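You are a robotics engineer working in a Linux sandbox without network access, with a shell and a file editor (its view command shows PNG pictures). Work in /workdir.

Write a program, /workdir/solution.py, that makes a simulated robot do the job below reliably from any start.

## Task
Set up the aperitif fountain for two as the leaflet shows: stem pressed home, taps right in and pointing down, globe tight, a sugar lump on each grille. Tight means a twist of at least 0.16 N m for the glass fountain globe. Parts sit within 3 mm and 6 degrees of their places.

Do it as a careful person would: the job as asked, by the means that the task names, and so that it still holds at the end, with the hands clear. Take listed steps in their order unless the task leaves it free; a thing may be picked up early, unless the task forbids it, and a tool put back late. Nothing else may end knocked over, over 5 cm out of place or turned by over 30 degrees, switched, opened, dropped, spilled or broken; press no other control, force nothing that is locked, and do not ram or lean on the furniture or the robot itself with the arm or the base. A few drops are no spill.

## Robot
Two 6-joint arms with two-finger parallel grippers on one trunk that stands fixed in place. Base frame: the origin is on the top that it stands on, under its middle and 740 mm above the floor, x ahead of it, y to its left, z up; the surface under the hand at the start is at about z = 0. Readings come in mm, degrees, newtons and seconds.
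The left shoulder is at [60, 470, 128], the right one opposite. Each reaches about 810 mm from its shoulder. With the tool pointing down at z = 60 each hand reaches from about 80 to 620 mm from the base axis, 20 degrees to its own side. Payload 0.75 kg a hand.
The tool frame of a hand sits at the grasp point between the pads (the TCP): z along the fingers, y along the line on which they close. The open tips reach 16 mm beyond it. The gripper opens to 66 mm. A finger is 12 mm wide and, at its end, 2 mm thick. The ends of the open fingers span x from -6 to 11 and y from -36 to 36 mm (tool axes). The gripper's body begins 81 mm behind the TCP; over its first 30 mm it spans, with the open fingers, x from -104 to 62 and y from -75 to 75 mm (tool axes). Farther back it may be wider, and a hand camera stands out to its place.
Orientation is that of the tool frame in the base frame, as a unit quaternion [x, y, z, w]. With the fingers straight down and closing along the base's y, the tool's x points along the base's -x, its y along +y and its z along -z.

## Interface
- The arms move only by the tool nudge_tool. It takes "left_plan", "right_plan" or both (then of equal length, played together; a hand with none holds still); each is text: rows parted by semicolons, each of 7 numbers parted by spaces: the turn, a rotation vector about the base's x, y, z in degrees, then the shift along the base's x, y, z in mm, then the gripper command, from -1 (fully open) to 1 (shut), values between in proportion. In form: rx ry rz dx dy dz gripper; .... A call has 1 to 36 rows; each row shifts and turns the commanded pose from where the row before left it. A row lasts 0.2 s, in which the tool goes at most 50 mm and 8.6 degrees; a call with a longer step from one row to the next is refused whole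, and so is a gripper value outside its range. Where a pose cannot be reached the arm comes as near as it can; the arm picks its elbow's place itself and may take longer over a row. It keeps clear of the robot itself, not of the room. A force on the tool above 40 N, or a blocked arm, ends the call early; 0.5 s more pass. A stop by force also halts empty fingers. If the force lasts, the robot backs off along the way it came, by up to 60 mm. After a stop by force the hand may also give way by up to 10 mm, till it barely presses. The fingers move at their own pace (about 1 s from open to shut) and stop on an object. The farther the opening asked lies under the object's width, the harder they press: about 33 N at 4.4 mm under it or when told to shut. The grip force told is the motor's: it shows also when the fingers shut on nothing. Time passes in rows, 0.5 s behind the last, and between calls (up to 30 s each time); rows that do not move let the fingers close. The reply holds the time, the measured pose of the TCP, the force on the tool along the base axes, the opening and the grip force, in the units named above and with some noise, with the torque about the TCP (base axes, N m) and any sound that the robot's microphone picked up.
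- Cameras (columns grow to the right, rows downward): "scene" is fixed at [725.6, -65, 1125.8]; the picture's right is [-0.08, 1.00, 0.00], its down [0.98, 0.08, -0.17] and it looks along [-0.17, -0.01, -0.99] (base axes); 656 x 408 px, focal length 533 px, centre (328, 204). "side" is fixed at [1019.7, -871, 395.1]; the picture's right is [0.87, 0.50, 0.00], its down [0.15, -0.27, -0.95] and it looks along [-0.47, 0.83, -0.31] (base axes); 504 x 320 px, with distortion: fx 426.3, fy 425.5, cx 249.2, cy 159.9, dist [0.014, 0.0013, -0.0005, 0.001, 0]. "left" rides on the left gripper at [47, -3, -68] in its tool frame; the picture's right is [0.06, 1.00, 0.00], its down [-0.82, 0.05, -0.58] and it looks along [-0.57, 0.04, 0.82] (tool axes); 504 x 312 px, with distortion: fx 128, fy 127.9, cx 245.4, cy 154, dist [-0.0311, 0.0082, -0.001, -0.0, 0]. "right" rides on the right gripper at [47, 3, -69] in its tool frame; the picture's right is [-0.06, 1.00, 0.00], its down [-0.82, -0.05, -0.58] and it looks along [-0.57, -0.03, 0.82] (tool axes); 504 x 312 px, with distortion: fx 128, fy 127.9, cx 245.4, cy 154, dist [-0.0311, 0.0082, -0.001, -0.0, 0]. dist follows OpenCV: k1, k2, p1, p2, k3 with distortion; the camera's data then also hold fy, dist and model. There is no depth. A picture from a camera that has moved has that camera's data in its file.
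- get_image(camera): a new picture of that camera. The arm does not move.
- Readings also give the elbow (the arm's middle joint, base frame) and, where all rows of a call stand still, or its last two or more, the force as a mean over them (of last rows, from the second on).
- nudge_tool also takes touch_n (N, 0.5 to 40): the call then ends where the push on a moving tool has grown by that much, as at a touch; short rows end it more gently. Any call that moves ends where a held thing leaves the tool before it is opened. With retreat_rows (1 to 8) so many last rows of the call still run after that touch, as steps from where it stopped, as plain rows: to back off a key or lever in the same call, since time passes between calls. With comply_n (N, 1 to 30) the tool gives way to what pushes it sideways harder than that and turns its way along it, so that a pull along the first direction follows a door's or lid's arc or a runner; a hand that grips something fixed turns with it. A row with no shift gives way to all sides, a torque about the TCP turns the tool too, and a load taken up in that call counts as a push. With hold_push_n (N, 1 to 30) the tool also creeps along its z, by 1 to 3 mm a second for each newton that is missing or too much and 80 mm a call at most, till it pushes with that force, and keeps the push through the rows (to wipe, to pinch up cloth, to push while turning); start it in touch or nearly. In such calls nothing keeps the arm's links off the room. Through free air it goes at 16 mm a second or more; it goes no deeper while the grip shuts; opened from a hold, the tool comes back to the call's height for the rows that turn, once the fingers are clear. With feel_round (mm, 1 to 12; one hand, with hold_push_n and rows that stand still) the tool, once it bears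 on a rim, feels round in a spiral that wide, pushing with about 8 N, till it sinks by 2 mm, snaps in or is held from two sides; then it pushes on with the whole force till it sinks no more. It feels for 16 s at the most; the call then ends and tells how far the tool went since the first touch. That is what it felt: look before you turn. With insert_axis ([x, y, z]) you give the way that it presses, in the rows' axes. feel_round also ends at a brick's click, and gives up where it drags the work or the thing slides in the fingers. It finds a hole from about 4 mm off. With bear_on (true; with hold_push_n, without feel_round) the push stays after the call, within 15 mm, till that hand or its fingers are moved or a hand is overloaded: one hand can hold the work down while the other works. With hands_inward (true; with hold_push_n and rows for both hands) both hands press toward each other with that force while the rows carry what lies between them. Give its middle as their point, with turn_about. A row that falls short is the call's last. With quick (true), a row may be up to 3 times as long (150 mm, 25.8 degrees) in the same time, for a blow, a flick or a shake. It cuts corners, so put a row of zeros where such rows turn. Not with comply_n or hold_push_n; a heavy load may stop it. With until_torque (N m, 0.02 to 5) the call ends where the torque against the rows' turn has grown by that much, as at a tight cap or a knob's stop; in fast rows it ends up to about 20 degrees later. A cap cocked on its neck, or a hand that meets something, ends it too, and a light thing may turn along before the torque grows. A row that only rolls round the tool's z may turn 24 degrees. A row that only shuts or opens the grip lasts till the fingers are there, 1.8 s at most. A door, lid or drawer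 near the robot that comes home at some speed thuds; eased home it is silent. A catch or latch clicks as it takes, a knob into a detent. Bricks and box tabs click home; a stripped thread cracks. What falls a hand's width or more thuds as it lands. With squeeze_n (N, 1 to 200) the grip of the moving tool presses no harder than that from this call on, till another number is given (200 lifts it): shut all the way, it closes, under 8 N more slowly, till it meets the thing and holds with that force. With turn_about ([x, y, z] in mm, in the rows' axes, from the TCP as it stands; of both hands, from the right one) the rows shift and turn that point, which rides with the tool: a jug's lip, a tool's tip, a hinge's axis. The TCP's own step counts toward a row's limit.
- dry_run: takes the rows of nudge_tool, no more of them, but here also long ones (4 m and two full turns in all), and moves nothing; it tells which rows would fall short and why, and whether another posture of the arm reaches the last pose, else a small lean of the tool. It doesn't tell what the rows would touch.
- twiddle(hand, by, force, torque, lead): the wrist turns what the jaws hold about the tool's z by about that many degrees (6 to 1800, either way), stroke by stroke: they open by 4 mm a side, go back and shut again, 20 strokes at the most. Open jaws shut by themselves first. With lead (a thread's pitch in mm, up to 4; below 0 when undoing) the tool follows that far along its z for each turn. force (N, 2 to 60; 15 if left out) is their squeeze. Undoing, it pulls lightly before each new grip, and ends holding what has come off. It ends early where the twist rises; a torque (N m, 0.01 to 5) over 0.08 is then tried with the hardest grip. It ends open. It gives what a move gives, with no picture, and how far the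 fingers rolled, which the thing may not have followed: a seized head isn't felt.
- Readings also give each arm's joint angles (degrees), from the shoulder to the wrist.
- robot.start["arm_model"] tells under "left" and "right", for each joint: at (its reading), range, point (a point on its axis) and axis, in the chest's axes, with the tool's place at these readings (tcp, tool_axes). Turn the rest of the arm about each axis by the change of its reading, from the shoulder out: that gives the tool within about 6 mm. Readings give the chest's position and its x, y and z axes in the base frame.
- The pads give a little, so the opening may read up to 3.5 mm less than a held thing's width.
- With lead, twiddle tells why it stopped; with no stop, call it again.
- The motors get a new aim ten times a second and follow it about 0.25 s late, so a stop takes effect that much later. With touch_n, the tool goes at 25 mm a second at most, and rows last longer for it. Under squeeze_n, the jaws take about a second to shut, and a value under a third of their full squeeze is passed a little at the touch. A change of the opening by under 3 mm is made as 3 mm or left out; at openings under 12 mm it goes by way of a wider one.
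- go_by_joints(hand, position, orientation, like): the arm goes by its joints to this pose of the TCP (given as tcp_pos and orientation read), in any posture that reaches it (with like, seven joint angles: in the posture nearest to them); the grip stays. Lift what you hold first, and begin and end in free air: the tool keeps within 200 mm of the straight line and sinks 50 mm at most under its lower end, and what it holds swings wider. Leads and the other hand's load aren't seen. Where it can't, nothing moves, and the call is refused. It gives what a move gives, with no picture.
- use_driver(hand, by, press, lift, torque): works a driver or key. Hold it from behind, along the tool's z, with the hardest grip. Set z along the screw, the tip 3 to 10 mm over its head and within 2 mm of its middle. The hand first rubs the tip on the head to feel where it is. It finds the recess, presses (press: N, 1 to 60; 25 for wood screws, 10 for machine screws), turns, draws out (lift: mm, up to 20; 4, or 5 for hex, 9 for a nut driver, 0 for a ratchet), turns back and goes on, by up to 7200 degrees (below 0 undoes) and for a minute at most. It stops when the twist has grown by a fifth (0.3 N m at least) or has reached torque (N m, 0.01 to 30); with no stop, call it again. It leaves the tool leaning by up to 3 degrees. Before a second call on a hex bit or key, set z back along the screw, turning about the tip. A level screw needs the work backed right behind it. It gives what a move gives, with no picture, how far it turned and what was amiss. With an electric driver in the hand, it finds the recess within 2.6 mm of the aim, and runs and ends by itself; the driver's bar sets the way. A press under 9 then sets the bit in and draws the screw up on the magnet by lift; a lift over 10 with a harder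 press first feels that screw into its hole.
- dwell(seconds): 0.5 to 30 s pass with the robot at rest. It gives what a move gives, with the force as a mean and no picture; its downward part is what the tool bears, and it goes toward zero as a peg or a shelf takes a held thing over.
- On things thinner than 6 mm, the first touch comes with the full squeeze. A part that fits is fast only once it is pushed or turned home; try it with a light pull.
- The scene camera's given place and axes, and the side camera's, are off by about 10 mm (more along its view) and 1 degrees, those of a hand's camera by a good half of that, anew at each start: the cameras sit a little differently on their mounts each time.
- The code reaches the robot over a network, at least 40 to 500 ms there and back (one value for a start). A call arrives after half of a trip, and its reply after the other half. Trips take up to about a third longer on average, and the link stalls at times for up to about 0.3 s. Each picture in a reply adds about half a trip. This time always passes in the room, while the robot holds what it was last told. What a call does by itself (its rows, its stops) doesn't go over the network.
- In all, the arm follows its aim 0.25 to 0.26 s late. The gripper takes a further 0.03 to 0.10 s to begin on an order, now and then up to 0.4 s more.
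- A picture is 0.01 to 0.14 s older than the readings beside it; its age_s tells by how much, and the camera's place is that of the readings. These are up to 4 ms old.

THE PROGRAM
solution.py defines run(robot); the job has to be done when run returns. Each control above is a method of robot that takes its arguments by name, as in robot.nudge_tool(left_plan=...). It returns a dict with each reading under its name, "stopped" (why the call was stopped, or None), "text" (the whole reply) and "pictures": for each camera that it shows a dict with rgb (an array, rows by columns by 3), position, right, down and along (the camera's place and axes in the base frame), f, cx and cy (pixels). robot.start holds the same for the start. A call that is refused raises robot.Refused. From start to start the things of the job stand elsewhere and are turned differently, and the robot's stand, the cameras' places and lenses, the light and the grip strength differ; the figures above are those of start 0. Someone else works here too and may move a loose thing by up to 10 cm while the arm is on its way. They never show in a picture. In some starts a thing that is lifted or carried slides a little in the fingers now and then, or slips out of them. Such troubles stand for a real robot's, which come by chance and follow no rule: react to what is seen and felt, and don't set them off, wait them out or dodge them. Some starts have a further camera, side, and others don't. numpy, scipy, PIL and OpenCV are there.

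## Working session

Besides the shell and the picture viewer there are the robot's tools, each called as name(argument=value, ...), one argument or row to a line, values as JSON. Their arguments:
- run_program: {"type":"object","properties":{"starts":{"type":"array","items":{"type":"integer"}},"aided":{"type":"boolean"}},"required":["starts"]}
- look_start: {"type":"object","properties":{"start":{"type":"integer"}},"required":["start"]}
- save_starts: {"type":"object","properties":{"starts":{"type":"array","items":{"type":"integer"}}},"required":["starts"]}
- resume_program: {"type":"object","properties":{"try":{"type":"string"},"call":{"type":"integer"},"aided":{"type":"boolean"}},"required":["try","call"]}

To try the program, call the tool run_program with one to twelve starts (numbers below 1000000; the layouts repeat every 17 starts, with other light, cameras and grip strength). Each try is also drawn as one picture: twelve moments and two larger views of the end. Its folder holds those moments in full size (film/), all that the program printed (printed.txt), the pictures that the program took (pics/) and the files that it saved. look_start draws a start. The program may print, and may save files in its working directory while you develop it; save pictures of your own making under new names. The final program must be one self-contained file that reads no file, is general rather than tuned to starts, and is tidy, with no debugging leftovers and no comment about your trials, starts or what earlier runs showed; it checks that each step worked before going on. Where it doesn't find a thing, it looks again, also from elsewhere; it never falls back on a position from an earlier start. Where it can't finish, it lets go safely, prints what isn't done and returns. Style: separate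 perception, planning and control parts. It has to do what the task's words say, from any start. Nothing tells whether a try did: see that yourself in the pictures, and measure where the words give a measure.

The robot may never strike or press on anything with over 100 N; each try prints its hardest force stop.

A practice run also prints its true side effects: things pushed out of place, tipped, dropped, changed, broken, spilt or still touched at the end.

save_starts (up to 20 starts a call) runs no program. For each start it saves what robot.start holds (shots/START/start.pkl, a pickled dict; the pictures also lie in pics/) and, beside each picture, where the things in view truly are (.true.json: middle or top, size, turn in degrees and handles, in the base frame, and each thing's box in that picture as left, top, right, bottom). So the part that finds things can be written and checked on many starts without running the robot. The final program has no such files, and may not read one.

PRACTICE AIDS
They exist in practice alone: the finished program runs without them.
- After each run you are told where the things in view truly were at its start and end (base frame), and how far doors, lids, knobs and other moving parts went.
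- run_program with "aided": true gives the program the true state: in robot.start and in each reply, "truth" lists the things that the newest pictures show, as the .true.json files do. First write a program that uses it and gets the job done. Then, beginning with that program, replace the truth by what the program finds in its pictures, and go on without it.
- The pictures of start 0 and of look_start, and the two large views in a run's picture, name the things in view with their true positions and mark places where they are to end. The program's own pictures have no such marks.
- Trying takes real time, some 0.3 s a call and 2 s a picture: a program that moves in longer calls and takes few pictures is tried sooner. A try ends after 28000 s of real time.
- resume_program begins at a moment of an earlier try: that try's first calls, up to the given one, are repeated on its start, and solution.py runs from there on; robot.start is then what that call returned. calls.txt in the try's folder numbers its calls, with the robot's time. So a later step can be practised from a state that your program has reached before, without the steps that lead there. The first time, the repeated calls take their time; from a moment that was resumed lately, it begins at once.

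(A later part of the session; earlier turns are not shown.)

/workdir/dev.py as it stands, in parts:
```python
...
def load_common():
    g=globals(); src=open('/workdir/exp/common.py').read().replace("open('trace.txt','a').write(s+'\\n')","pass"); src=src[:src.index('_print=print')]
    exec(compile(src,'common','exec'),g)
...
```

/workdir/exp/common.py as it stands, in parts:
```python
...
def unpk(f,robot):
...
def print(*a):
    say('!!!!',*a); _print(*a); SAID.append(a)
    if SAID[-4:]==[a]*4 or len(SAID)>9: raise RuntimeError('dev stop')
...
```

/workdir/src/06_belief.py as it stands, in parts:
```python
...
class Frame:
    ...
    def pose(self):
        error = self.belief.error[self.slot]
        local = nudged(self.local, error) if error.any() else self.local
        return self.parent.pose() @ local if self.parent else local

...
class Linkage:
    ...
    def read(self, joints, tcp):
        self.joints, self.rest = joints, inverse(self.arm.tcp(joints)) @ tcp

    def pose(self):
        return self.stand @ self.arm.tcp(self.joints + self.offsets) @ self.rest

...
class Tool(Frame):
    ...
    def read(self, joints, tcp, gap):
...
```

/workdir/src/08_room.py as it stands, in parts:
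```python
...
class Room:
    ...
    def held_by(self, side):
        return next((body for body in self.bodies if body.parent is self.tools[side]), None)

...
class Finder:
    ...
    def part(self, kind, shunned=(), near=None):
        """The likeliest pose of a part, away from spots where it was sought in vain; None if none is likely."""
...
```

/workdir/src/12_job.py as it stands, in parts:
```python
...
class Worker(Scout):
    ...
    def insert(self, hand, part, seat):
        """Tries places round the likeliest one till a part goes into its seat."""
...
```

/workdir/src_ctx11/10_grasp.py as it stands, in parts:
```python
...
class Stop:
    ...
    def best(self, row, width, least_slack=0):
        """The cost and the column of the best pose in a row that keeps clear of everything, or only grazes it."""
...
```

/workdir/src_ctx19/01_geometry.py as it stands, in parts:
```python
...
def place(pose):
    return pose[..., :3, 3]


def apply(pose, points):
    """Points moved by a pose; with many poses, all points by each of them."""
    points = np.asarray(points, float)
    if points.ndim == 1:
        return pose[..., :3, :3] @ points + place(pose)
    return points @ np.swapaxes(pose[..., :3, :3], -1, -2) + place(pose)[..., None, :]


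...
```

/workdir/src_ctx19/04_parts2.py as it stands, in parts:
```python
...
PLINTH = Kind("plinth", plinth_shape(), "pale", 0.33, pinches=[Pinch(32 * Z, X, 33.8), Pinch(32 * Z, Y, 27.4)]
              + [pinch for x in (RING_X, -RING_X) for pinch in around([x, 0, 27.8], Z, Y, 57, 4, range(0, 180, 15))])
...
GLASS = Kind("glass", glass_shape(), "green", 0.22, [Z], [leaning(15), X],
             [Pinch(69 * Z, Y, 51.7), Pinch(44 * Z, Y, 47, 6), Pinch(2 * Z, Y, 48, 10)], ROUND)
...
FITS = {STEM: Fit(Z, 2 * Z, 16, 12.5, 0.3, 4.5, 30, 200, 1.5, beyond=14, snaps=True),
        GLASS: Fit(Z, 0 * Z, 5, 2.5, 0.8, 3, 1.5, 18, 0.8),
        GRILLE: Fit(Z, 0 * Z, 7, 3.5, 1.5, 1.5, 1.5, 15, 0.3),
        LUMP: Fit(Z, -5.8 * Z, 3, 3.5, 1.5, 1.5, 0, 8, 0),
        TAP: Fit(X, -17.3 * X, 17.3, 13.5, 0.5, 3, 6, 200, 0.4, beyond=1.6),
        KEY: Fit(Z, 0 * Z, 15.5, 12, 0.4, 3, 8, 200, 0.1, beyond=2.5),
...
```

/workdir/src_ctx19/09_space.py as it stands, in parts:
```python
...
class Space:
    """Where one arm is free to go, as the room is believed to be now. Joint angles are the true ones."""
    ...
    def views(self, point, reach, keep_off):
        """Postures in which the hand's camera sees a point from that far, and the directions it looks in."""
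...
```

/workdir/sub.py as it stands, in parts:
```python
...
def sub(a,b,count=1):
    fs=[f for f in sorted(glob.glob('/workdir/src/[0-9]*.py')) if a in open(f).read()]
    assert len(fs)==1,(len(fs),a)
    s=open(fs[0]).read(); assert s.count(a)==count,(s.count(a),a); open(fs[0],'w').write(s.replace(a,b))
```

```bash
cd /workdir && cat src/11_hand.py
```

```text
# ======================================================================================
# Control
# ======================================================================================

class Trouble(Exception):
    """A step did not go as planned."""


class Hand:
    """Drives one arm and its gripper.

    Friction gives each joint some play: the command has to lead by a certain angle before the joint
    follows. That lead is known roughly for either direction and is learned from every free move.
    The joints are springs, so a further lead makes the hand push.
    """

    PARKED = np.array([0, -20, 100, 0, 90, 0.0])
    PLAY = np.array([0.14, 0.78, 0.42, 0.2, 0.22, 0.3])
    STIFFNESS = np.array([170, 270, 400, 62, 65, 10]) * RAD * 1000   # N mm for each degree

    def __init__(self, robot, room, side, pair):
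        self.robot, self.room, self.side, self.pair = robot, room, side, pair
        self.tool = room.tools[side]
        self.linkage = self.tool.parent
        self.arm = self.linkage.arm
        self.command, self.command_sure = self.linkage.joints, False
        self.opening = Tool.OPEN
        self.pinch = np.zeros(3)                        # the point between the pads at which it holds
        self.roll = np.zeros(3)                         # the axis of a round piece that it holds, in that thing's axes
        self.match = 0.0                                # how well its camera has shown what it holds
        self.heard = ""
        self.learned = np.zeros((2, 6))
        self.weight = 0.0                               # of what it carries, in N
        self.push = np.zeros(3)                         # the force that it is to exert ...
        self.push_point = np.zeros(3)                   # ... at this point in the tool's axes
        self.reply = robot.start

    def pads(self):
        """The tool's axes at the point between the pads."""
        return self.tool.pose() @ shift(self.pinch)

    def levers(self, joints, point):
        """How a point in the tool's axes moves with each joint, in mm for a radian, as columns."""
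        motions = self.arm.joint_twists(joints) / RAD
        return motions[:3] + np.cross(motions[3:].T, apply(self.arm.tcp(joints), point)).T

    def leads(self, joints):
        """The leads at which the joints begin to move down and up, as two rows."""
        forearm, wrist, tcp = (self.levers(joints, p)[2] / 1000 for p in (
            apply(inverse(self.arm.tcp(joints)), place(self.arm.links(joints)[2])), -Z * self.arm.tool, np.zeros(3)))
        sag = forearm * [0, 1.2, 0, 0, 0, 0] + wrist * [0, 1.3, 0.3, 0, 0, 0] + tcp * [0, 1.0, 0.6, 2.7, 1.0, 0]
        play = self.PLAY + np.abs(sag) * [0, 0.3, 0.3, 0, 0, 0]
        load = self.push @ self.levers(joints, self.push_point) + self.weight * tcp * 1000
        return sag + load / self.STIFFNESS + np.outer([-1, 1], play) + self.learned

    def note(self, reply):
        """Takes in a reply; tells whether the robot stopped early, after which it commands both arms to where they are."""
        self.reply = reply
        self.heard += str(reply.get("heard", ""))
        self.room.read(reply)
        for hand in self.pair.values() if reply["stopped"] else ():
            hand.command, hand.command_sure = hand.linkage.joints, False
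        if "left the tool" in reply["text"]:
            raise Trouble("a thing slipped out of the fingers")
        if "out of reach" in reply["text"]:
            self.command_directly(self.linkage.joints)
            raise Trouble(f"the {self.side} hand cannot reach that far")
        return bool(reply["stopped"])

    def command_directly(self, joints):
        """Lets the robot itself go to a posture, which also tells its exact command."""
        pose = self.arm.tcp(joints)
        self.command, self.command_sure = joints, False
        with contextlib.suppress(self.robot.Refused):
            self.command_sure = not self.note(self.robot.go_by_joints(
                hand=self.side, position=place(pose).tolist(), like=np.insert(joints, 2, 0).tolist(),
                orientation=Rotation.from_matrix(pose[:3, :3]).as_quat().tolist()))

    def send(self, commands, **options):
        """Plays joint commands, one a row; tells whether the robot stopped early."""
        commands = np.vstack([self.command, commands])
        poses = self.arm.tcp(commands)
        far, turned = distance(poses[1:], poses[:-1])
        parts = 1 + np.maximum(far / 46, turned / 8).astype(int)
        commands = np.vstack([np.linspace(a, b, n + 1)[1:] for a, b, n in zip(commands, commands[1:], parts)])
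        grip = 1 - 2 * self.opening / Tool.OPEN
        for first in range(0, len(commands), 36):
            poses = self.arm.tcp(np.vstack([self.command, commands[first:first + 36]]))
            rows = np.roll(difference(poses[1:], poses[:-1]), 3, 1)
            plan = "; ".join(" ".join(f"{value:.4f}" for value in (*row, grip)) for row in rows)
            try:
                reply = self.robot.nudge_tool(**{self.side + "_plan": plan}, **options)
            except self.robot.Refused as refusal:
                raise Trouble(f"the robot refused a move ({refusal})") from None
            if self.note(reply):
                return True
            self.command = commands[first:first + 36][-1]
        return False

    def follow(self, path, speed, free=True, **options):
        """Moves the true joints along a path at that many mm a row, easing in and out.

        After a free move the command eases back into the play, so that the joints do not creep on.
        """
        start = self.linkage.joints
        path = np.vstack([start, np.asarray(path) - self.linkage.offsets])
        poses = self.arm.tcp(path)
        lengths = np.maximum(distance(poses[1:], poses[:-1])[0], norm(np.diff(path, axis=0) * [9, 9, 7, 5, 5, 4]))
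        marks = np.concatenate([[0], np.cumsum(lengths + 1e-6)])
        count = 1 + int(marks[-1] / speed + 0.7)
        paces = np.minimum(1, np.minimum(np.arange(count) + 1, count - np.arange(count)) / 2.5)
        targets = np.stack([np.interp(np.cumsum(paces) / paces.sum() * marks[-1], marks, q) for q in path.T], 1)
        down, up = self.leads(start)
        lean = np.clip((self.command - start - down) / np.maximum(up - down, 0.1), 0, 1)
        commands, run = [], np.zeros(6)
        for target, step in zip(targets, np.diff(np.vstack([start, targets]), axis=0)):
            lean = np.clip(lean + step / 0.04, 0, 1)
            run = np.where(run * step > 0, run + step, step)
            down, up = self.leads(target)
            commands.append(target + down + lean * (up - down))
        aim = commands[-1]
        if free:
            commands += [aim, aim, aim + (0.5 - lean) * (up - down) * [0, 0.6, 0.5, 0, 0, 0]]
        stopped = self.send(commands, **options)
        if free and not stopped:
            self._learn(aim, run)
        return stopped

    def _learn(self, aim, run):
        """Moves the leads of the direction in which each joint last ran toward those that it needed."""
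        surplus = np.clip(aim - self.linkage.joints - self.leads(self.linkage.joints), -0.7, 0.7)
        news = np.where(np.outer([-1, 1], run) > 0.1, surplus * [0.35, 0.5, 0.3, 0.2, 0.2, 0.2], 0)
        self.learned += news + 0.4 * news[::-1]
        middle, half = self.learned.mean(0), np.diff(self.learned, axis=0)[0] / 2
        self.learned = middle + np.outer([-1, 1], np.clip(half, -0.5 * self.PLAY, 0.6 * self.PLAY))

    def postures(self, poses):
        """The true joint angles that bring the true TCP to each of some poses in turn."""
        like = self.linkage.joints + self.linkage.offsets
        path = self.arm.solve(inverse(self.linkage.stand) @ poses @ inverse(self.linkage.rest @ self.tool.local))[0]
        if not (np.abs(np.diff(np.vstack([like, path]), axis=0)).max() < 25 and path[-1, 2] > min(like[2], 22)):
            raise Trouble(f"the {self.side} hand cannot reach that far")
        return path

    def glide(self, goal, speed=12, **options):
        """Moves the TCP straight to a pose."""
        now = self.tool.pose()
        far, turned = distance(goal, now)
        shares = np.linspace(0, 1, 2 + int(far / 8 + turned / 3))[1:]
        return self.follow(self.postures(nudged(now, np.outer(shares, difference(goal, now)))), speed, **options)

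    def travel(self, goal, speed=40):
        """Goes round all that is in the way to a pose of the TCP, or to a posture; if need be by way of where it parks."""
        space, gap = Space(self.room, self.side), max(self.tool.gap, self.opening)
        posture, parked = goal if goal.ndim == 1 else space.postures(goal), self.PARKED + self.linkage.offsets
        path = space.route([space.joints, posture], gap) or space.route([space.joints, parked, posture], gap)
        if not path:
            raise Trouble(f"the {self.side} hand finds no way")
        stopped = self.follow(path, speed) or f"{self.side} forearm leant" in self.reply["text"]
        if not stopped and not self.command_sure and space.slack(posture, self.tool.gap, True) > 15:
            self.command_directly(self.command)
        if stopped or np.abs(self.linkage.joints + self.linkage.offsets - posture).max() > 4:
            raise Trouble(f"the {self.side} arm met something on its way")

    def park(self):
        if np.abs(self.linkage.joints - self.PARKED).max() > 10:
            self.travel(self.PARKED + self.linkage.offsets)

    def settle(self, goal, tolerance, point=np.zeros(3), weights=np.eye(3), tries=4):
        """Corrects the pose till a point in the tool's axes misses by less than the tolerance; gives the miss.

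        The shoulder, which has most play, is left out of corrections that hardly need it.
        """
        self.postures(goal[None])
        for left in range(tries, -1, -1):
            now, joints = self.tool.pose(), self.linkage.joints + self.linkage.offsets
            miss = np.concatenate([weights @ (apply(goal, point) - apply(now, point)), 0.4 * difference(goal, now)[3:]])
            if norm(miss) < tolerance or not left:
                return norm(miss)
            rows = np.vstack([weights @ self.levers(joints, point) * RAD, 0.4 * self.arm.joint_twists(joints)[3:] / RAD])
            step = np.linalg.solve(rows.T @ rows + 0.002 * np.eye(6), rows.T @ miss)
            rows[:, 1] = 0
            without = np.linalg.solve(rows.T @ rows + 0.002 * np.eye(6), rows.T @ miss)
            if self.follow([joints + (without if norm(rows @ without - miss) < 0.6 * tolerance else step)], 6):
                raise Trouble(f"the {self.side} hand met something")

    def press(self, goal, way, point, most, force=0.0, lead=2.5):
        """Feels its way to a pose from the side of way, pushing harder where it sticks, up to some force.

        It ends early at a sound. Gives how far a point in the tool's axes still is from its goal.
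        """
        def height():
            return (apply(self.tool.pose(), point) - apply(goal, point)) @ way

        self.push_point, self.heard, gap = point, "", self.tool.gap
        for _ in range(30):
            before = height()
            if before < 0.3 or self.heard:
                break
            self.push = -force * way
            stopped = self.glide(shift(way * (before - lead)) @ goal, 3, free=False)
            if not self.heard and (stopped or abs(self.tool.gap - gap) > 2.5):
                raise Trouble(f"what the {self.side} hand pressed jammed or came loose in its fingers")
            if before - height() < 0.6:
                if force >= most:
                    break
                force = min(force + max(1.5, most / 6), most)
        return height()

    def back_off(self):
        self.glide(self.tool.pose() @ shift(-BACK_OFF * Z), 8, free=False)

    def relax(self):
        """Stops pushing and stays where it is."""
        self.push = np.zeros(3)
        easy = self.linkage.joints + self.leads(self.linkage.joints).mean(0)
        self.send([(self.command + easy) / 2, easy])

    def set_jaws(self, opening, squeeze=200):
        self.opening = opening
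        self.send([self.command], squeeze_n=squeeze)
        for _ in range(3):
            if opening < 1 and self.reply[self.side + "_gripper_force"] > 1 or abs(self.tool.gap - opening) < 2.5:
                break
            self.send([self.command] * 2)
```

```bash
cd /workdir && export OMP_NUM_THREADS=1 && cp -r src src_ctx20 && sed -n 420,445p src/12_job.py && ls runs/049_start163/ck | head -40 && ./tr.sh 049 163 170 | tail -50
```

```text
            force += 3 * (distance(plinth.pose(), before)[0] < 0.6 * norm(step[:2]))
        self.release_plinth(hand)

    def release_plinth(self, hand):
        hand.weight = 0
        hand.relax()
        hand.set_jaws(opening_for(hand.tool.gap))
        self.plinth.reset(None, flattened(self.plinth.pose()), [4, 4, 0.3, 0.1, 0.1, 5])
        self.look(hand.side)
        hand.back_off()
        self.look(hand.side)

    def stroke(self, hand, seat, start, sweep, limits):
        """Turns a hand clockwise about a seat, till the twist passes the limit of a piece of the way or the grip slips.

        Gives the twists that were read, and the postures that lead back.
        """
        arc = hand.postures(seat.turns(sweep, 3) @ start)
        twists, gap = [], hand.tool.gap
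        for first in range(1, len(arc) - 2, 3):
            hand.follow(arc[first:first + 3], 18, free=False)
            twists.append(hand.reply[hand.side + "_ft_torque"][2])
            if hand.tool.gap < gap - 2.5 or len(twists) > 1 and np.all(twists[-2:] > limits[len(twists) - 2:len(twists)]):
                break
        hand.relax()
        return np.array(twists), arc[3 * len(twists)::-1]
0007_next.pkl
0032_next.pkl
0071_next.pkl
0119_next.pkl
0133_recover.pkl
0149_next.pkl
0167_recover.pkl
0183_next.pkl
0200_recover.pkl
0216_next.pkl
 slow fit_lying 4s
 fit 36 stem True 0.59 [408, 213, 20] 74 89 est [413.15 212.72 21.21] 74.14 88.85
 fit 36 tap True 0.51 [497, 270, 18] -104 15 est [501.07 270.39 18. ] -103.01 13.66
choose stem left cost 3.79 width 14.40 tilt 59.99 xup -0.87
lifted 44 stem [ 0.3 0.1 0.3 0.5 -0.4 1.2] 0.45 [407, 213, 61] 73 90 est [411.4 212.2 62.55] -106.19 90.09
 measured 50 [489, -33, 132] 110 0 est [493.86 -34.54 133.49] -70.77 0.36
 measured 54 [488, -33, 126] 111 0 est [493.54 -34.13 127.57] -70.25 0.27
 pressed 60 left -2.62 push 0 
 # 66 ['heard: snap']
 pressed 66 left 14.42 push 20 snap
home 66 [-0.55 0.08 0.42 -0.02 -0.16 -0.07] True
inside 66 [-0.55 0.08 0.42 -0.02 -0.16 -0.07]
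CONFIRM 71 stem True [-0.2 -0. 0.1 0.2 0.2 1.2] [487, -32, 104] 111 0 plinth [487, -32, 19] -70.00
 fit 76 glass True 0.39 [636, -445, 49] 91 0 est [ 642.47 -443.33 49.17] 1.53 1.53
 fit 76 lump True 0.97 [602, -390, 14] -72 0 est [ 608.08 -388.15 14.33] 108.76 1.63
 fit 81 glass True 0.43 [516, 440, 49] -124 0 est [520.24 440.45 49.16] -0.45 1.69
choose glass right cost 0 width 51.70 tilt 40.07 xup -0.64
lifted 92 glass [ 0.5 -0.4 -1. 0.5 0.6 0. ] 0.44 [634, -447, 92] 91 0 est [ 641.58 -444.21 92.43] -118.22 1.35
 measured 98 [511, -100, 74] 139 2 est [516.15 -99.96 75.11] -69.99 0.45
 measured 101 [511, -100, 71] 139 2 est [ 516.33 -100.3 71.24] -70.17 0.84
 pressed 111 left 0.25 push 0 
 pressed 114 left 5.58 push 1.50 
home 114 [-1.76 1.32 0.58 0.14 0.58 -0.4 ] False
inside 114 [-1.76 1.32 0.58 0.14 0.58 -0.4 ]
CONFIRM 119 glass True [ 0.1 0.4 0.3 -0.5 -0.5 -0. ] [512, -98, 61] 139 0 plinth [487, -32, 19] -70.00
choose glass left cost 0 width 51.70 tilt 40.09 xup -0.64
lifted 130 glass [ 0.1 -0.3 -0.5 0.6 0.7 -0. ] 0.44 [515, 439, 90] -123 0 est [519.01 439.55 90.71] -15.63 0.62
!!!! Trouble: the right camera finds no place to look from.
 pressed 143 left 6.31 push 1.50 
put down 146 [456, 368, 72] -108 1 est [460.21 369.17 49.41] 0.10 0.34
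 slow fit_lying 7s
 fit 153 glass True 0.35 [456, 369, 49] -107 0 est [458.8 367.52 48.78] -4.26 1.24
 fit 153 tap True 0.61 [497, 270, 18] -104 15 est [501.52 269.32 18.37] -103.26 14.36
choose glass left cost 0 width 51.70 tilt 40.08 xup -0.64
lifted 164 glass [ 0.3 -0.2 -0.4 1. 0.9 -0. ] 0.37 [454, 369, 92] -107 0 est [458.26 368.81 92.13] -34.05 1.30
!!!! Trouble: the right camera finds no place to look from.
 pressed 177 left 5.70 push 1.50 
put down 180 [456, 369, 73] -73 1 est [460.61 369.97 48.8 ] -0.16 0.51
 fit 187 glass True 0.37 [457, 369, 49] -73 0 est [459.71 366.9 48.47] -4.80 1.22
 fit 187 tap True 0.64 [497, 270, 18] -104 15 est [500.91 269.05 18.05] -103.16 14.65
choose glass left cost 0 width 51.70 tilt 40.08 xup -0.64
lifted 197 glass [ 0.3 0.3 -1.2 0.6 0.3 0. ] 0.42 [456, 370, 92] -74 0 est [459.83 369.88 92.14] -34.39 1.35
!!!! Trouble: the right camera finds no place to look from.
 pressed 210 left 7.91 push 1.50 
put down 213 [455, 369, 70] -42 4 est [458.4 369.69 51.3 ] 0.08 0.27
 fit 220 glass True 0.38 [456, 370, 49] -42 0 est [458.6 369.28 48.84] -5.95 1.39
 fit 220 tap True 0.62 [497, 270, 18] -104 15 est [500.93 269.32 18.11] -103.12 14.80
choose glass left cost 0 width 51.70 tilt 40.07 xup -0.64
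lifted 229 glass [ 0.2 0.6 0.1 0.4 -0.2 -0. ] 0.37 [455, 372, 92] -41 0 est [457.74 371.82 91.93] -21.22 0.74
!!!! Trouble: the right camera finds no place to look from.
```

```bash
cd /workdir && cat src/10_grasp.py
```

```text
PAD_X = 2.0         # the middle of the pads along the tool's x
HOVER = 19.0        # how far before the mouth of its seat a carried part first stops
BACK_OFF = 38.0     # how far behind a grip the open hand begins and ends


def opening_for(width, taking=True):
    return min(width + (12 if taking else 8), Tool.OPEN)


@dataclasses.dataclass
class Grips:
    """Ways to take a thing, one in each row of the arrays, in the thing's axes."""
    poses: np.ndarray   # of the TCP
    widths: np.ndarray
    middles: np.ndarray
    rolls: np.ndarray   # the axis of the round piece that is held, else zero
    costs: np.ndarray

    def __getitem__(self, rows):
        return Grips(*(column[rows] for column in vars(self).values()))


@functools.cache
def grips(kind):
    """All grips in which the gripper touches a thing only with its pads."""
    turns = (turn(Z, [0, 180])[:, None] @ turn(Y, np.arange(0, 360, 10))).reshape(-1, 4, 4)
    found = []
    for pinch, depth in itertools.product(kind.pinches, (3, 8, 13) if kind is KEY else (3, 7, 11)):
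        poses = frame(pinch.middle, pinch.axis, Z if abs(pinch.axis[2]) < 0.7 else X) @ turn(X, 90) @ turns @ shift([-PAD_X, 0, -depth])
        for gap, back, needed in ((pinch.width + 3.5, 0, 0), *((opening_for(pinch.width), back, 1.5) for back in (0, 10, 22))):
            balls = gripper_balls(gap)
            room = kind.shape.clearance(apply(poses @ shift(-back * Z), balls[:, :3])) - balls[:, 3]
            poses = poses[np.all(room > needed + (balls[:, 4] > 2) * 3, 1)]
        found.extend((pose, pinch.width, pinch.middle, pinch.roll, pinch.cost + (depth - 3) ** 2 / 130) for pose in poses)
    return Grips(*(np.array(column) for column in zip(*found)))


def swing(tools, joints, earlier):
    """A cost, for each newton of load, where the wrist has to unwind on its way to some tool poses and so swings the load about."""
    return 2.5 * (np.abs((joints - earlier)[..., [3, 5]].sum(-1)) > 200) * norm(tools[..., :2, 2])


def stop_costs(space, tools, width, way, taking, least_slack, limit):
    """The cost of taking or leaving a thing at each of some tool poses; way is the thing's shift from or to there."""
    opening, costs = opening_for(width, taking), np.full(tools.shape[:-2], np.inf)
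    balls = gripper_balls(opening)
    chosen = (tools[..., 2, :3] @ balls[:, :3].T + tools[..., 2, 3:] - balls[:, 3] - balls[:, 4]).min(-1) > least_slack
    joints = space.postures(np.stack([tools[chosen], tools[chosen] @ shift(-BACK_OFF * Z), shift(way) @ tools[chosen]]))
    strain, slack = np.max(space.strain(joints) * [[1], [0.7], [0.7]], 0), np.full(chosen.sum(), 7.0)
    there, behind, under_way = joints
    for postures, gap in ((there, opening), ((2 * there + behind) / 3, opening), (behind, opening), (under_way, width)):
        hopeful = (strain < np.broadcast_to(limit, costs.shape)[chosen]) & (slack > least_slack)
        slack = np.where(hopeful, slack, -np.inf)
        slack[hopeful] = np.minimum(slack[hopeful], space.slack(postures[hopeful], gap, most=7))
    costs[chosen] = np.where(slack > least_slack, strain + np.square((7 - slack) / 6) + 0.6 * np.maximum(-slack, 0), np.inf)
    costs[chosen] += space.weight * swing(tools[chosen], there, space.joints)
    for failed, half_turn in itertools.product(space.failed_grips if taking else (), HALF_TURN):
        far, turned = distance(tools[chosen], failed @ half_turn)
        costs[chosen] += 2.5 * ((far < 15) & (turned < 25))
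    return costs


def grip_costs(space, kind, choices, poses, way, taking, limit):
    """The costs of a stop for each grip, each pose of the thing, and each of its alike axes; a limit goes for each grip."""
    tools = poses[:, None] @ kind.alike @ choices.poses[:, None, None]
    costs, limit = np.full(tools.shape[:-2], np.inf), np.broadcast_to(limit, len(tools))
    for width in np.unique(choices.widths):
        rows = (choices.widths == width) & (limit > 0)
        costs[rows] = stop_costs(space, tools[rows], width, way, taking, -3.5 if taking else 0, limit[rows, None, None])
    return costs


def blindness(kind, in_tool):
    """A cost for holding a thing so that the hand's camera does not look toward its tip."""
    return np.clip((angle_between(apply(in_tool, FITS[kind].tip) - EYE, GAZE) - 36) / 10, 0, 1.5)


@dataclasses.dataclass
class Transfer:
    """How one hand takes a thing to a goal. The thing's axes are first changed to alike ones."""
    cost: float
    side: str = None
    alike: np.ndarray = None
    grip: np.ndarray = None     # the TCP in the thing's axes
    middle: np.ndarray = None   # the point between the pads, in the tool's axes
    roll: np.ndarray = None     # the axis about which the thing can roll between the pads, in its own axes
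    width: float = None
    opening: float = None       # of the fingers before they shut
    goal: np.ndarray = None
    lift: np.ndarray = None     # the thing's first shift
    detour: bool = False        # whether the goal is only a stop on the way to a seat


def plan_transfer(space, kind, pose, goal, way, lift, limit, loose):
    """The best way for one arm to take a thing, loose or in a seat, from its pose to a goal, which it nears from way."""
    choices = grips(kind)
    costs = choices.costs + blindness(kind, inverse(choices.poses))
    taking = grip_costs(space, kind, choices, pose[None], lift, loose, limit - costs)[:, 0]
    spent = costs + taking.min(1)
    leaving = grip_costs(space, kind, choices, goal[None], way, False, np.where(spent < limit, min(limit, 99) - spent, 0))[:, 0]
    rows = np.flatnonzero(spent + leaving.min(1) < limit)
    first, last = pose @ kind.alike[:, None] @ choices.poses[rows, None, None], goal @ kind.alike @ choices.poses[rows, None, None]
    swings = FITS[kind].weight * swing(last, space.postures(last), space.postures(first))
    costs = costs[rows, None, None] + taking[rows, :, None] + leaving[rows, None] + swings
    if not costs.min(initial=limit) < limit:
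        return Transfer(limit)
    row, taken, left = np.unravel_index(costs.argmin(), costs.shape)
    grip, turned = choices[rows[row]], kind.alike[left]
    return Transfer(costs.min(), space.side, kind.alike[taken] @ inverse(turned), turned @ grip.poses,
                    apply(inverse(grip.poses), grip.middles), apply(turned, grip.rolls), grip.widths,
                    opening_for(grip.widths, loose), goal, lift)


def plan_either(room, part, goal, way, lift=45 * Z, limit=np.inf, loose=True):
    """The best transfer of a part to a goal, by either hand."""
    best = Transfer(limit)
    for side in SIDES:
        plan = plan_transfer(Space(room, side, [part], alone=True), part.kind, part.pose(), goal, way, lift, best.cost, loose)
        best = plan if plan.side else best
    return best


def approach(seat):
    return seat.way() * (FITS[seat.kind].depth + HOVER)


def plan_leaving(room, side, part, goals, way):
    """The best of some goals for a part as it lies in a hand: the cost, the goal, and the part's alike axes for it."""
    kind, space = part.kind, Space(room, side, alone=True)
    costs = stop_costs(space, goals[:, None] @ kind.alike @ inverse(part.local), space.tool.gap + 1, way, False, -1, 99)
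    if len(goals) > 1:
        costs += angle_between((goals[:, None] @ kind.alike)[..., 2, :3], part.pose()[2, :3]) / 40
    goal, alike = np.unravel_index(costs.argmin(), costs.shape)
    return costs.min(), goals[goal], inverse(kind.alike[alike])


def free_spots(room, part):
    """Spots on the table or a board with room for a part, spread over what the arms reach."""
    grid = GRID[::3, ::3]
    grid = grid + Z * room.ground(grid)[..., None]
    free = (grid[..., 0] > 200) & (grid[..., 0] < room.front - 60)
    free &= cv2.morphologyEx(grid[..., 2], cv2.MORPH_GRADIENT, disc(1)) == 0
    for shape, pose in room.clutter + [(body.shape, body.pose()) for body in room.bodies if body is not part and body.known]:
        for height in (7, 35):
            free[free] = shape.clearance(apply(inverse(pose), grid[free] + height * Z)) > 6
    roomy = 3 * CELL * cv2.distanceTransform(free.astype(np.uint8), cv2.DIST_L2, 5) - part.shape.radius
    merit = np.minimum(roomy, 40) + 3 * np.minimum(roomy, 8)
    spots = []
    for x, y, side in [(*wish, side) for wish in ((450, 330), (370, 130), (340, 30), (520, 200), (340, 250)) for side in (1, -1)]:
        spots.append(grid.reshape(-1, 3)[(merit - norm(grid - [x, side * y, 0]) / 5).argmax()])
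        merit[norm(grid - spots[-1]) < 45] = -np.inf
    return np.array(spots)


def plan_laying_down(room, side, part):
    """A pose on a free spot for a held part, firmly lying if that can be, and the part's alike axes for it.

    Where the fingers reach below the part, the pose is a little over the spot.
    """
    spots = free_spots(room, part)
    for rise, ups in itertools.product((0, 6, 14), (part.kind.rests, part.kind.ups, [part.pose()[2, :3]])):
        goals = (shift(spots + rise * Z)[:, None] @ lying_poses(part.kind, 20, ups)).reshape(-1, 4, 4)
        cost, goal, alike = plan_leaving(room, side, part, goals, 25 * Z)
        if cost < 12:
            return goal, alike
    return None, None


def plan_detour(room, part, seat, limit):
    """A transfer that lays a part down elsewhere or otherwise, so that a hand can then take it to a seat.

    Where one such stop will not do, any stop that changes how the part lies serves as a beginning.
    """
    kind, choices, spaces = part.kind, grips(part.kind), [Space(room, side, [part], alone=True) for side in SIDES]

    def ends(pose, way, taking):
        costs = np.array([choices.costs + grip_costs(space, kind, choices, pose[None], way, taking, 20).min((1, 2)) for space in spaces])
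        return np.where(costs < max(8, costs.min() + 2), costs, np.inf)

    def leg(known_ends, rests, way, taking):
        best = np.full(len(rests), np.inf)
        for space, costs in zip(spaces, known_ends):
            rows = np.random.default_rng(0).permutation(np.flatnonzero(np.isfinite(costs)))[:500]
            more = grip_costs(space, kind, choices[rows], rests, way, taking, 8).min(2, initial=np.inf)
            best = np.minimum(best, (costs[rows, None] + more).min(0, initial=np.inf))
        return best

    first, last = ends(part.pose(), 45 * Z, True), ends(seat.pose(), approach(seat), False)
    spots, best = sorted(free_spots(room, part), key=lambda spot: norm(spot - part.middle())), (limit, None)
    for count, (ups, spot) in enumerate(itertools.product((kind.rests, [part.pose()[2, :3]]), spots)):
        rests = shift(spot) @ lying_poses(kind, 36, ups)
        costs = leg(first, rests, 25 * Z, False)
        hopeful = costs < best[0]
        costs[hopeful] += np.minimum(leg(last, rests[hopeful], 45 * Z, True), 30 + 10 * (ups is not kind.rests))
        best = min(best, (costs.min(), rests[costs.argmin()]), key=lambda stop: stop[0])
        if best[1] is not None and best[0] < 3 + count / 2:
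            break
    if best[1] is None:
        return Transfer(limit)
    return dataclasses.replace(plan_either(room, part, best[1], 25 * Z), cost=best[0], detour=True)


def plan_pairing(room, parts, seats):
    """Pairs parts with seats so that all can get there, if need be by a detour; gives the easiest pair and its transfer."""
    plans = {(part, seat): plan_either(room, part, seat.pose(), approach(seat)) for part in parts for seat in seats}
    hard = {pair for pair, plan in plans.items() if plan.cost > 6}

    def cost(pair):
        return 6 if pair in hard else min(plans[pair].cost + 2 * plans[pair].detour, 60)

    while True:
        pairs = min((list(zip(order, seats)) for order in itertools.permutations(parts, len(seats))), key=lambda pairs: sum(map(cost, pairs)))
        unsettled = [pair for pair in pairs if pair in hard]
        if not unsettled:
            return *min(pairs, key=cost), plans[min(pairs, key=cost)]
        hard.remove(unsettled[0])
        detour = plan_detour(room, *unsettled[0], plans[unsettled[0]].cost - 2)
        plans[unsettled[0]] = detour if detour.side else plans[unsettled[0]]


def awkwardness(room, poses):
    """How hard it is for the arms to work at the two ends of the plinth, for each of some poses of it."""
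    bearings = np.arange(-110, 111, 20)
    slants = turn(Z, bearings)[:, None] @ turn(Y, [200, 212, 226]) @ HALF_TURN[:, None, None]
    tools = (HALF_TURN @ shift([RING_X, 0, 135]))[:, None, None, None] @ slants
    past_the_stem = np.square(np.maximum(np.abs(bearings) - 90, 0) / 20)[:, None]
    ends = []
    for side in SIDES:
        space = Space(room, side, [body for body in room.bodies if body.kind is not LEAFLET], alone=True)
        joints = space.postures(poses[:, None, None, None, None] @ tools)
        strain = space.strain(joints) + past_the_stem
        chosen = strain <= np.minimum(np.partition(strain.min(2), 2, axis=2)[:, :, None, 2:3], 6)
        strain[chosen] += np.square(np.maximum(7 - space.slack(joints[chosen], 30, most=7), 0) / 4)
        ends.append(np.minimum(np.where(chosen, strain, np.inf).min((2, 3)), 6).mean(2))
    left, right = ends
    return np.minimum((left + right[:, ::-1]).min(1), np.minimum(left, right).sum(1) + 3.5)


def plan_plinth(room, plinth):
    """A transfer that slides the plinth, as little as will do, to where the arms work well on it; None if it may stay."""
    steps = np.array(list(itertools.product(range(-120, 21, 20), range(-80, 81, 20), [0], [0], [0], range(-90, 91, 15))), float)
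    outline = np.column_stack([rounded(250, 120, (45, 29)), np.full(28, 4)])
    rim = np.vstack([along(a, b, 8) for a, b in zip(outline, np.roll(outline, 1, 0))])
    obstacles = Space(room, "left", [plinth], alone=True).obstacles

    def clearance(step):
        points = apply(nudged(plinth.pose(), step), np.vstack([rim, rim + 14 * Z]))
        return min(shape.clearance(apply(inverse(pose), points)).min() for shape, pose in obstacles)

    wanted = min(clearance(np.zeros(6)) - 1, 10)
    steps = np.array([step for step in steps if all(clearance(share * step) > wanted for share in np.linspace(1, 0, 7)[:-1])])
    goals = nudged(plinth.pose(), steps)
    costs = awkwardness(room, goals) + 0.6 * steps.any(1) + norm(steps) / 120
    least, best = costs[~steps.any(1)][0], None
    for i in np.argsort(costs)[:200]:
        if costs[i] < least:
            plan = plan_either(room, plinth, goals[i], 0 * Z, 0 * Z, min(2 * (least - costs[i]), 7))
            least, best = (costs[i] + plan.cost / 2, plan) if plan.side else (least, best)
    return best


def plan_stroke(space, pose, choices, way, most, costs=0):
    """The longest turn up to most, clockwise about the z of a pose, that one of some grips on the globe allows; it comes from way.

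    Gives that grip as it is at the beginning, and the angle.
    """
    step, count = 6, 60
    turned = turn(Z, -step * np.arange(count)) @ choices[:, None]
    joints = space.postures(pose @ turned)
    good = space.strain(joints) < 1.3
    good[good] = space.slack(joints[good], Tool.OPEN) > 5
    onward = good & np.roll(good, -1, 1) & (np.abs(np.roll(joints, -1, 1) - joints).max(2) < 3 * step)
    runs = np.cumprod([np.roll(onward, -i, 1) for i in range(most // step)], 0)
    strains = np.minimum(space.strain(joints), 9)
    merit = sum(run * (1 - 0.4 * np.roll(strains, -i, 1)) for i, run in enumerate(runs))
    merit -= 8 * np.reshape(costs, (-1, 1)) + stop_costs(space, pose @ turned, grips(GLOBE).widths[0], way, True, 0, 9)
    row, first = np.unravel_index(merit.argmax(), merit.shape)
    return turned[row, first], step * runs[:, row, first].sum() * np.isfinite(merit.max())
```

```bash
cd /workdir && export OMP_NUM_THREADS=1 && cat > t163.py <<'EOF'
exec(open('/workdir/dev.py').read()); load_common()
n,w=unpk('runs/049_start163/ck/0133_recover.pkl',None)
room=w.room
hand=w.hands['left']; part=room.held_by('left'); print(part.kind.name)
seat=[s for s in w.seats if s.kind is GLASS and not s.part][0]
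fit=FITS[GLASS]
mouth = apply(seat.pose(), fit.tip + fit.way * (fit.depth + 8))
print(mouth, hand.linkage.joints, w.hands['right'].linkage.joints)
sp=Space(room,'right')
print(len(sp.obstacles), [ (type(s).__name__, round(s.radius)) for s,p in sp.obstacles])
for reach in (115,145,175,205,235,265,300,350):
  print(reach,[len(sp.views(mouth,reach,k)[0]) for k in (22,15,10,5,0,-100)])
print(room.suspect)
EOF
python3 t163.py
```

```text
glass
[468.43  31.74  32.74] [ 56.09  32.85  74.   -37.54  50.49  63.35] [ -0.1  -20.28  99.98  -0.11  90.2    0.11]
18 [('Balls', 179), ('Shape', 199), ('Shape', 199), ('Shape', 131), ('Shape', 266), ('Shape', 31), ('Shape', 31), ('Shape', 83), ('Shape', 59), ('Shape', 41), ('Shape', 41), ('Shape', 48), ('Shape', 48), ('Shape', 17), ('Shape', 17), ('Shape', 20), ('Shape', 20), ('Balls', 439)]
115 [0, 0, 0, 0, 0, 180]
145 [0, 0, 0, 1, 4, 184]
175 [0, 1, 3, 3, 4, 175]
205 [0, 0, 0, 4, 9, 184]
235 [0, 5, 8, 16, 28, 184]
265 [22, 30, 33, 40, 47, 185]
300 [49, 51, 53, 58, 63, 178]
350 [56, 60, 64, 73, 77, 172]
[]
```

```bash
cd /workdir && export OMP_NUM_THREADS=1 && python3 - <<'EOF'
import sys; sys.path.insert(0,'.')
from sub import sub
sub('''    for more in range(0, 150, 30):
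        if more / 25 > best[0]:
            break
''','''    for more in range(0, 300, 30):
        if more / 25 > best[0] or more > 120 and best[1] is not None:
            break
''')
EOF
ls runs/049_start166; sed -n 112,122p runs/049_start166/calls.txt | cut -c1-400; grep -n -i -E "crash|left the tool" runs/049_start166/trace.txt | cut -c1-600 | head; cat src/04_parts2.py | sed -n 95,175p
```

```text
calls.txt
ck
film
film.png
log.pkl
ov
pics
printed.txt
solution.py
st
trace.txt
112 304.6 s get_image
113 306.7 s nudge_tool
114 309.4 s nudge_tool
115 310.9 s nudge_tool
116 312.7 s nudge_tool
117 312.9 s get_image
118 318.3 s nudge_tool
119 319.4 s nudge_tool
120 320.7 s nudge_tool
121 322.0 s nudge_tool
122 326.8 s nudge_tool
160:  # 118 ['heard: crash', 'stopped in row 12 (right hand): the held thing left the tool; the commanded pose is now the measured one']
BOARDS = (Kind("stem board", board_shape(1), "blue"), Kind("globe board", board_shape(-1), "blue"))
LEAFLET = Kind("leaflet", leaflet_shape(), "pale")
STEM = Kind("stem", stem_shape(), "pale", 0.35, [Y], [X, Z], alike=HALF_TURN,
            pinches=around(101 * Z, Z, X, 14.4, 0, range(0, 180, 15)) + [Pinch(144 * Z, X, 44, 0.7), Pinch(144 * Z, Y, 24.8, 0.7)])
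GLASS = Kind("glass", glass_shape(), "green", 0.22, [Z], [leaning(15), X],
             [Pinch(69 * Z, Y, 51.7), Pinch(44 * Z, Y, 47, 6), Pinch(2 * Z, Y, 48, 10)], ROUND)
GRILLE = Kind("grille", grille_shape(), "pale", 0.42, [Z], [leaning(17)], [Pinch(12 * Z, Y, 58.4)], ROUND)
LUMP = Kind("sugar lump", Shape(1.5).box(27, 18, -5.8, 5.8), "pale", 0.45, [Z], [Y, X],
            [Pinch(3.5 * Z, Y, 18), Pinch(3.5 * Z, X, 27, 0.2)], turn([0 * Z, X, Y, Z], 180))
TAP = Kind("tap", tap_shape(), "brass", 0.35, [Y, -Y, leaning(15)], [Z, -Z],
           around(23 * X, X, Y, 11.3, 0.2, range(0, 180, 15))
           + [pinch for angle in range(-45, 46, 15) for pinch in around([BARREL_X, 0, 1.5], Z, Y, 20, (angle / 42) ** 2, [angle])])
KEY = Kind("key", key_shape(), "dark", 0.33, [[0.3, 1, 0], [-0.3, 1, 0]], [Z, Y, -Z], alike=HALF_TURN,
           pinches=around(24 * Z, Z, Y, 14, 0, (-15, 0, 15)) + [Pinch(25.2 * Z, X, 27, 0.3)]
           + around(8 * Z, Z, Y, 8, 2, range(0, 180, 30)) + around(4.5 * Z, Z, Y, 8, 3, range(0, 180, 30)))
GLOBE = Kind("globe", globe_shape(), "green", 0.33, [Z, leaning(55)], [leaning(103), leaning(113)], [Pinch(96 * Z, Y, 56)], ROUND)
FLAT = (PLINTH, *BOARDS)


@dataclasses.dataclass
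class Fit:
    """How a kind of part is handled and goes into its seat."""
    way: np.ndarray     # out of the seat, in the part's axes
    tip: np.ndarray     # the point that goes in first
    depth: float        # how far it goes in
    inside: float       # how near to home it has to get to be surely past the seat's mouth
    play: float         # how far off the middle it can sit there
    probe: float        # the push with which it seeks the mouth, in N
    force: float        # the most push with which it goes home, in N
    squeeze: float      # in N
    weight: float       # in N
    thread: float = 0   # the last part of the way, which it has to be screwed
    beyond: float = 5   # how far past home the hand may press, which covers the part's sliding in the fingers
    snaps: bool = False

    @property
    def deep(self):
        return self.depth > 10

    @property
    def loose(self):
        return self.play > 1


FITS = {STEM: Fit(Z, 2 * Z, 16, 12.5, 0.3, 4.5, 30, 200, 1.5, beyond=14, snaps=True),
        GLASS: Fit(Z, 0 * Z, 5, 2.5, 0.8, 3, 1.5, 18, 0.8),
        GRILLE: Fit(Z, 0 * Z, 7, 3.5, 1.5, 1.5, 1.5, 15, 0.3),
        LUMP: Fit(Z, -5.8 * Z, 3, 3.5, 1.5, 1.5, 0, 8, 0),
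        TAP: Fit(X, -17.3 * X, 17.3, 13.5, 0.5, 3, 6, 200, 0.4, beyond=1.6),
        KEY: Fit(Z, 0 * Z, 15.5, 12, 0.4, 3, 8, 200, 0.1, beyond=2.5),
        GLOBE: Fit(Z, 0 * Z, 11, 8, 0.3, 1.5, 1.5, 200, 2, thread=6),
        PLINTH: Fit(Z, 0 * Z, 0, 0, 0, 0, 0, 200, 6)}
TIGHT = 0.2     # the twist that makes the globe tight with some to spare, in N m


@dataclasses.dataclass(eq=False)
class Seat:
    """A place for a kind of part on the thing that takes it."""
    kind: Kind
    host: object
    local: np.ndarray
    unscrewed: float = 0    # how much of the way is still to be screwed
    part: object = None     # the part that is in it
    snapped: bool = False   # whether that has been heard to snap in
    done: bool = False      # whether it has been seen to sit right
    mendings: int = 0       # how often it had to be put right

    def pose(self):
        return self.host.pose() @ self.local

    def way(self):
        """The direction out of it."""
        return self.pose()[:3, :3] @ FITS[self.kind].way

    def turns(self, sweep, step):
        """Turns about it, clockwise and in steps, up to some angle."""
        return turn_about(place(self.pose()), self.way(), -np.arange(0, sweep + 1.0, step))

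    def offset(self, part):
        """Where the tip of a part is from its place, in the seat's axes."""
        tip = FITS[self.kind].tip
```

```bash
cd /workdir && cat mock.py | head -120
```

```text
# python3 mock.py "[layouts]" : whole control flow with ideal arms and blind trust in the belief
import sys; ARGS=sys.argv[1]; src=open('/workdir/pr.py').read(); exec(src[:src.index("if __name__")])
def say(*a): pass
checkpoint=say; R.n=0; R.truth=None
class Pic:
    def __init__(s,room,camera):
        s.camera=camera; s.pose=room.cameras[camera].pose(); s.matches={b:np.float64(.8) for b in room.bodies}
        for b in room.bodies: b.match=np.float64(.8)
    def shows(s,b): return np.True_
def send(h,commands,**k):
    w=W[0]; w.calls+=1; part=h.room.held_by(h.side)
    for c in commands:
        old=h.linkage.joints; down,up=h.leads(c); q=np.clip(old,c-up,c-down); h.command=np.array(c)
        h.tool.read(q,h.arm.tcp(q),h.tool.gap)
        if part and part.kind is not PLINTH:
            seat=min((x for x in w.seats if x.kind is part.kind),key=lambda x:norm(x.offset(part)))
            home=norm(seat.offset(part))<20 and seat.height(part)<FITS[part.kind].thread-.3
            if home or (apply(part.pose(),part.shape.hull)[:,2].min()<h.room.ground(part.middle())-.5 and h.arm.tcp(q)[2,3]<h.arm.tcp(old)[2,3]):
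                h.heard='snap'*(part.kind is STEM and bool(home)); h.tool.read(old,h.arm.tcp(old),h.tool.gap)
    h.reply=dict(h.reply,text='',**{h.side+'_ft_torque':[0,0,.1+.3*(w.turns>20)]})
    return False
def set_jaws(h,opening,squeeze=200):
    w=W[0]; h.opening=opening; gap=opening or (w.width if w.turns<0 else 55); w.turns+=w.turns>=0
    h.tool.read(h.linkage.joints,h.arm.tcp(h.linkage.joints),gap)
Hand.send=send; Hand.set_jaws=set_jaws; Hand.command_directly=lambda h,q:None
Scout.look=lambda w,camera,bodies=None:Pic(w.room,camera)
polish=lambda kind,pose,views,spread=None:(pose,np.float64(.8),1-distance(pose,W[0].keypose)[1]/999)
def locate(w,part): part.inspected=True
Scout.locate=locate
def wrapf(cls,name,fn):
    f=getattr(cls,name)
    def g(*a,**k): fn(*a,**k); return f(*a,**k)
    setattr(cls,name,g)
wrapf(Worker,'grasp',lambda w,p,t:(setattr(w,'width',t.width-1),w.out.append('%s:%s%.1f%s'%(nm(p.kind)[:3],t.side[0],t.cost,'D'*t.detour))))
wrapf(Worker,'screw',lambda w,*a:setattr(w,'turns',0))
wrapf(Job,'gauge_spin',lambda w,key,seat:(setattr(w,'keypose',key.pose()),w.out.append('gauge')))
_view=Scout.view
def view(w,side,point,reach,*a,wishes=None,**k):
    line=_view(w,side,point,reach,*a,wishes=wishes,**k)
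    if wishes is not None: w.out.append('%s%.0f/%.0f/%.0f'%(side[0],angle_between(line,wishes).min(),angle_between(line,-Z),norm(point-place(w.room.cameras[side].pose()))))
    return line
Scout.view=view
W=[None]
Trouble.__init__=lambda t,m:print('  at',[f.name for f in traceback.extract_stack()[1:-1]],[h.linkage.joints.round() for h in W[0].hands.values()])
for s in eval(ARGS):
    w=W[0]=make(s,1); w.calls=0; w.turns=-1; w.out=[]; t=time.time()
    for h in w.hands.values(): h.command=h.linkage.joints
    w.MOST_STEPS=26
    try: w.run()
    except Exception: traceback.print_exc()
    print(s,' '.join(w.out),w.calls,'%.0fs'%(time.time()-t),flush=True)
```

```bash
cd /workdir && export OMP_NUM_THREADS=1 && python3 - <<'EOF'
s=open('mock.py').read()
s=s.replace("        if part and part.kind is not PLINTH:","        if part and part.kind is GLASS: HH.setdefault(id(part),[]).append(place(part.pose())[2])\n        if part and part.kind is not PLINTH:")
s=s.replace("W=[None]","W=[None]; HH={}")
s=s.replace("w.MOST_STEPS=26","w.MOST_STEPS=5; HH.clear(); w.withdraw=lambda:None")
s=s.replace("print(s,' '.join(w.out)","print(s,[(int(max(v)),int(np.mean(v)),len(v)) for v in HH.values()],' '.join(w.out)")
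open('mock2.py','w').write(s)
EOF
(python3 mock2.py "range(0,9)" > m2a.txt 2>&1 &) ; timeout 500 python3 mock2.py "range(9,17)" > m2b.txt 2>&1; sleep 15; cat m2a.txt m2b.txt | grep -v "Not done" | cut -c1-200
```

```text
0 [(70, 39, 57)] pli:r0.2 ste:l2.0D ste:l3.3 gla:r0.0 62 21s
1 [(84, 35, 44), (106, 44, 53)] pli:r0.1 ste:l0.4 gla:r0.0 gla:l0.0 66 16s
2 [(144, 52, 63), (82, 41, 56)] pli:l0.2 ste:l0.4 gla:r0.0 gla:l0.0 65 36s
3 [(145, 54, 67), (106, 44, 57)] pli:l0.1 ste:l1.8 gla:l0.0 gla:r0.0 64 22s
4 [(81, 35, 45), (146, 51, 69)] pli:r0.1 ste:l0.6 gla:l0.0 gla:r0.0 65 28s
5 [(65, 36, 51), (140, 51, 62)] pli:l2.6 ste:l1.3 gla:l0.0 gla:r0.0 66 23s
6 [(80, 35, 45), (75, 37, 58)] pli:l0.3 ste:l0.1 gla:l0.0 gla:r0.0 65 17s
7 [(102, 42, 49)] pli:r0.3 ste:l0.5D ste:l0.2 gla:l0.0 62 23s
9 [(148, 52, 63), (124, 56, 63)] pli:r0.1 ste:l2.4 gla:r0.0 gla:l0.0 66 16s
10 [(153, 54, 64), (91, 44, 63)] pli:l0.2 ste:l2.9 gla:r0.0 gla:l0.0 65 24s
11 [(85, 39, 47), (117, 63, 61)] pli:r0.2 ste:l0.5 gla:r0.0 gla:l0.4D 61 34s
12 [(151, 56, 70)] pli:r0.2 ste:l1.9D ste:l1.8 gla:l0.0 62 27s
13 [(83, 34, 48)] pli:r0.1 ste:l1.6D ste:l2.5 gla:r0.0 60 21s
14 [(144, 52, 63), (91, 42, 64)] pli:r0.3 ste:l1.3 gla:r0.0 gla:l0.0 65 26s
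15 [(82, 38, 49), (90, 42, 61)] ste:l3.6 gla:l0.0 gla:r0.0 gri:r0.6 72 14s
  at ['run', 'g', 'advance', 'place_plinth', 'g', 'g', 'drag', 'g', 'glide', 'postures'] [array([  0., -20., 100.,   0.,  90.,   0.]), array([  43.,   39.,   91.,  147.,   11., -151.])]
Trouble: the right hand cannot reach that far.
16 [] pli:r0.4 pli:r0.1 ste:l6.4D 36 21s
```

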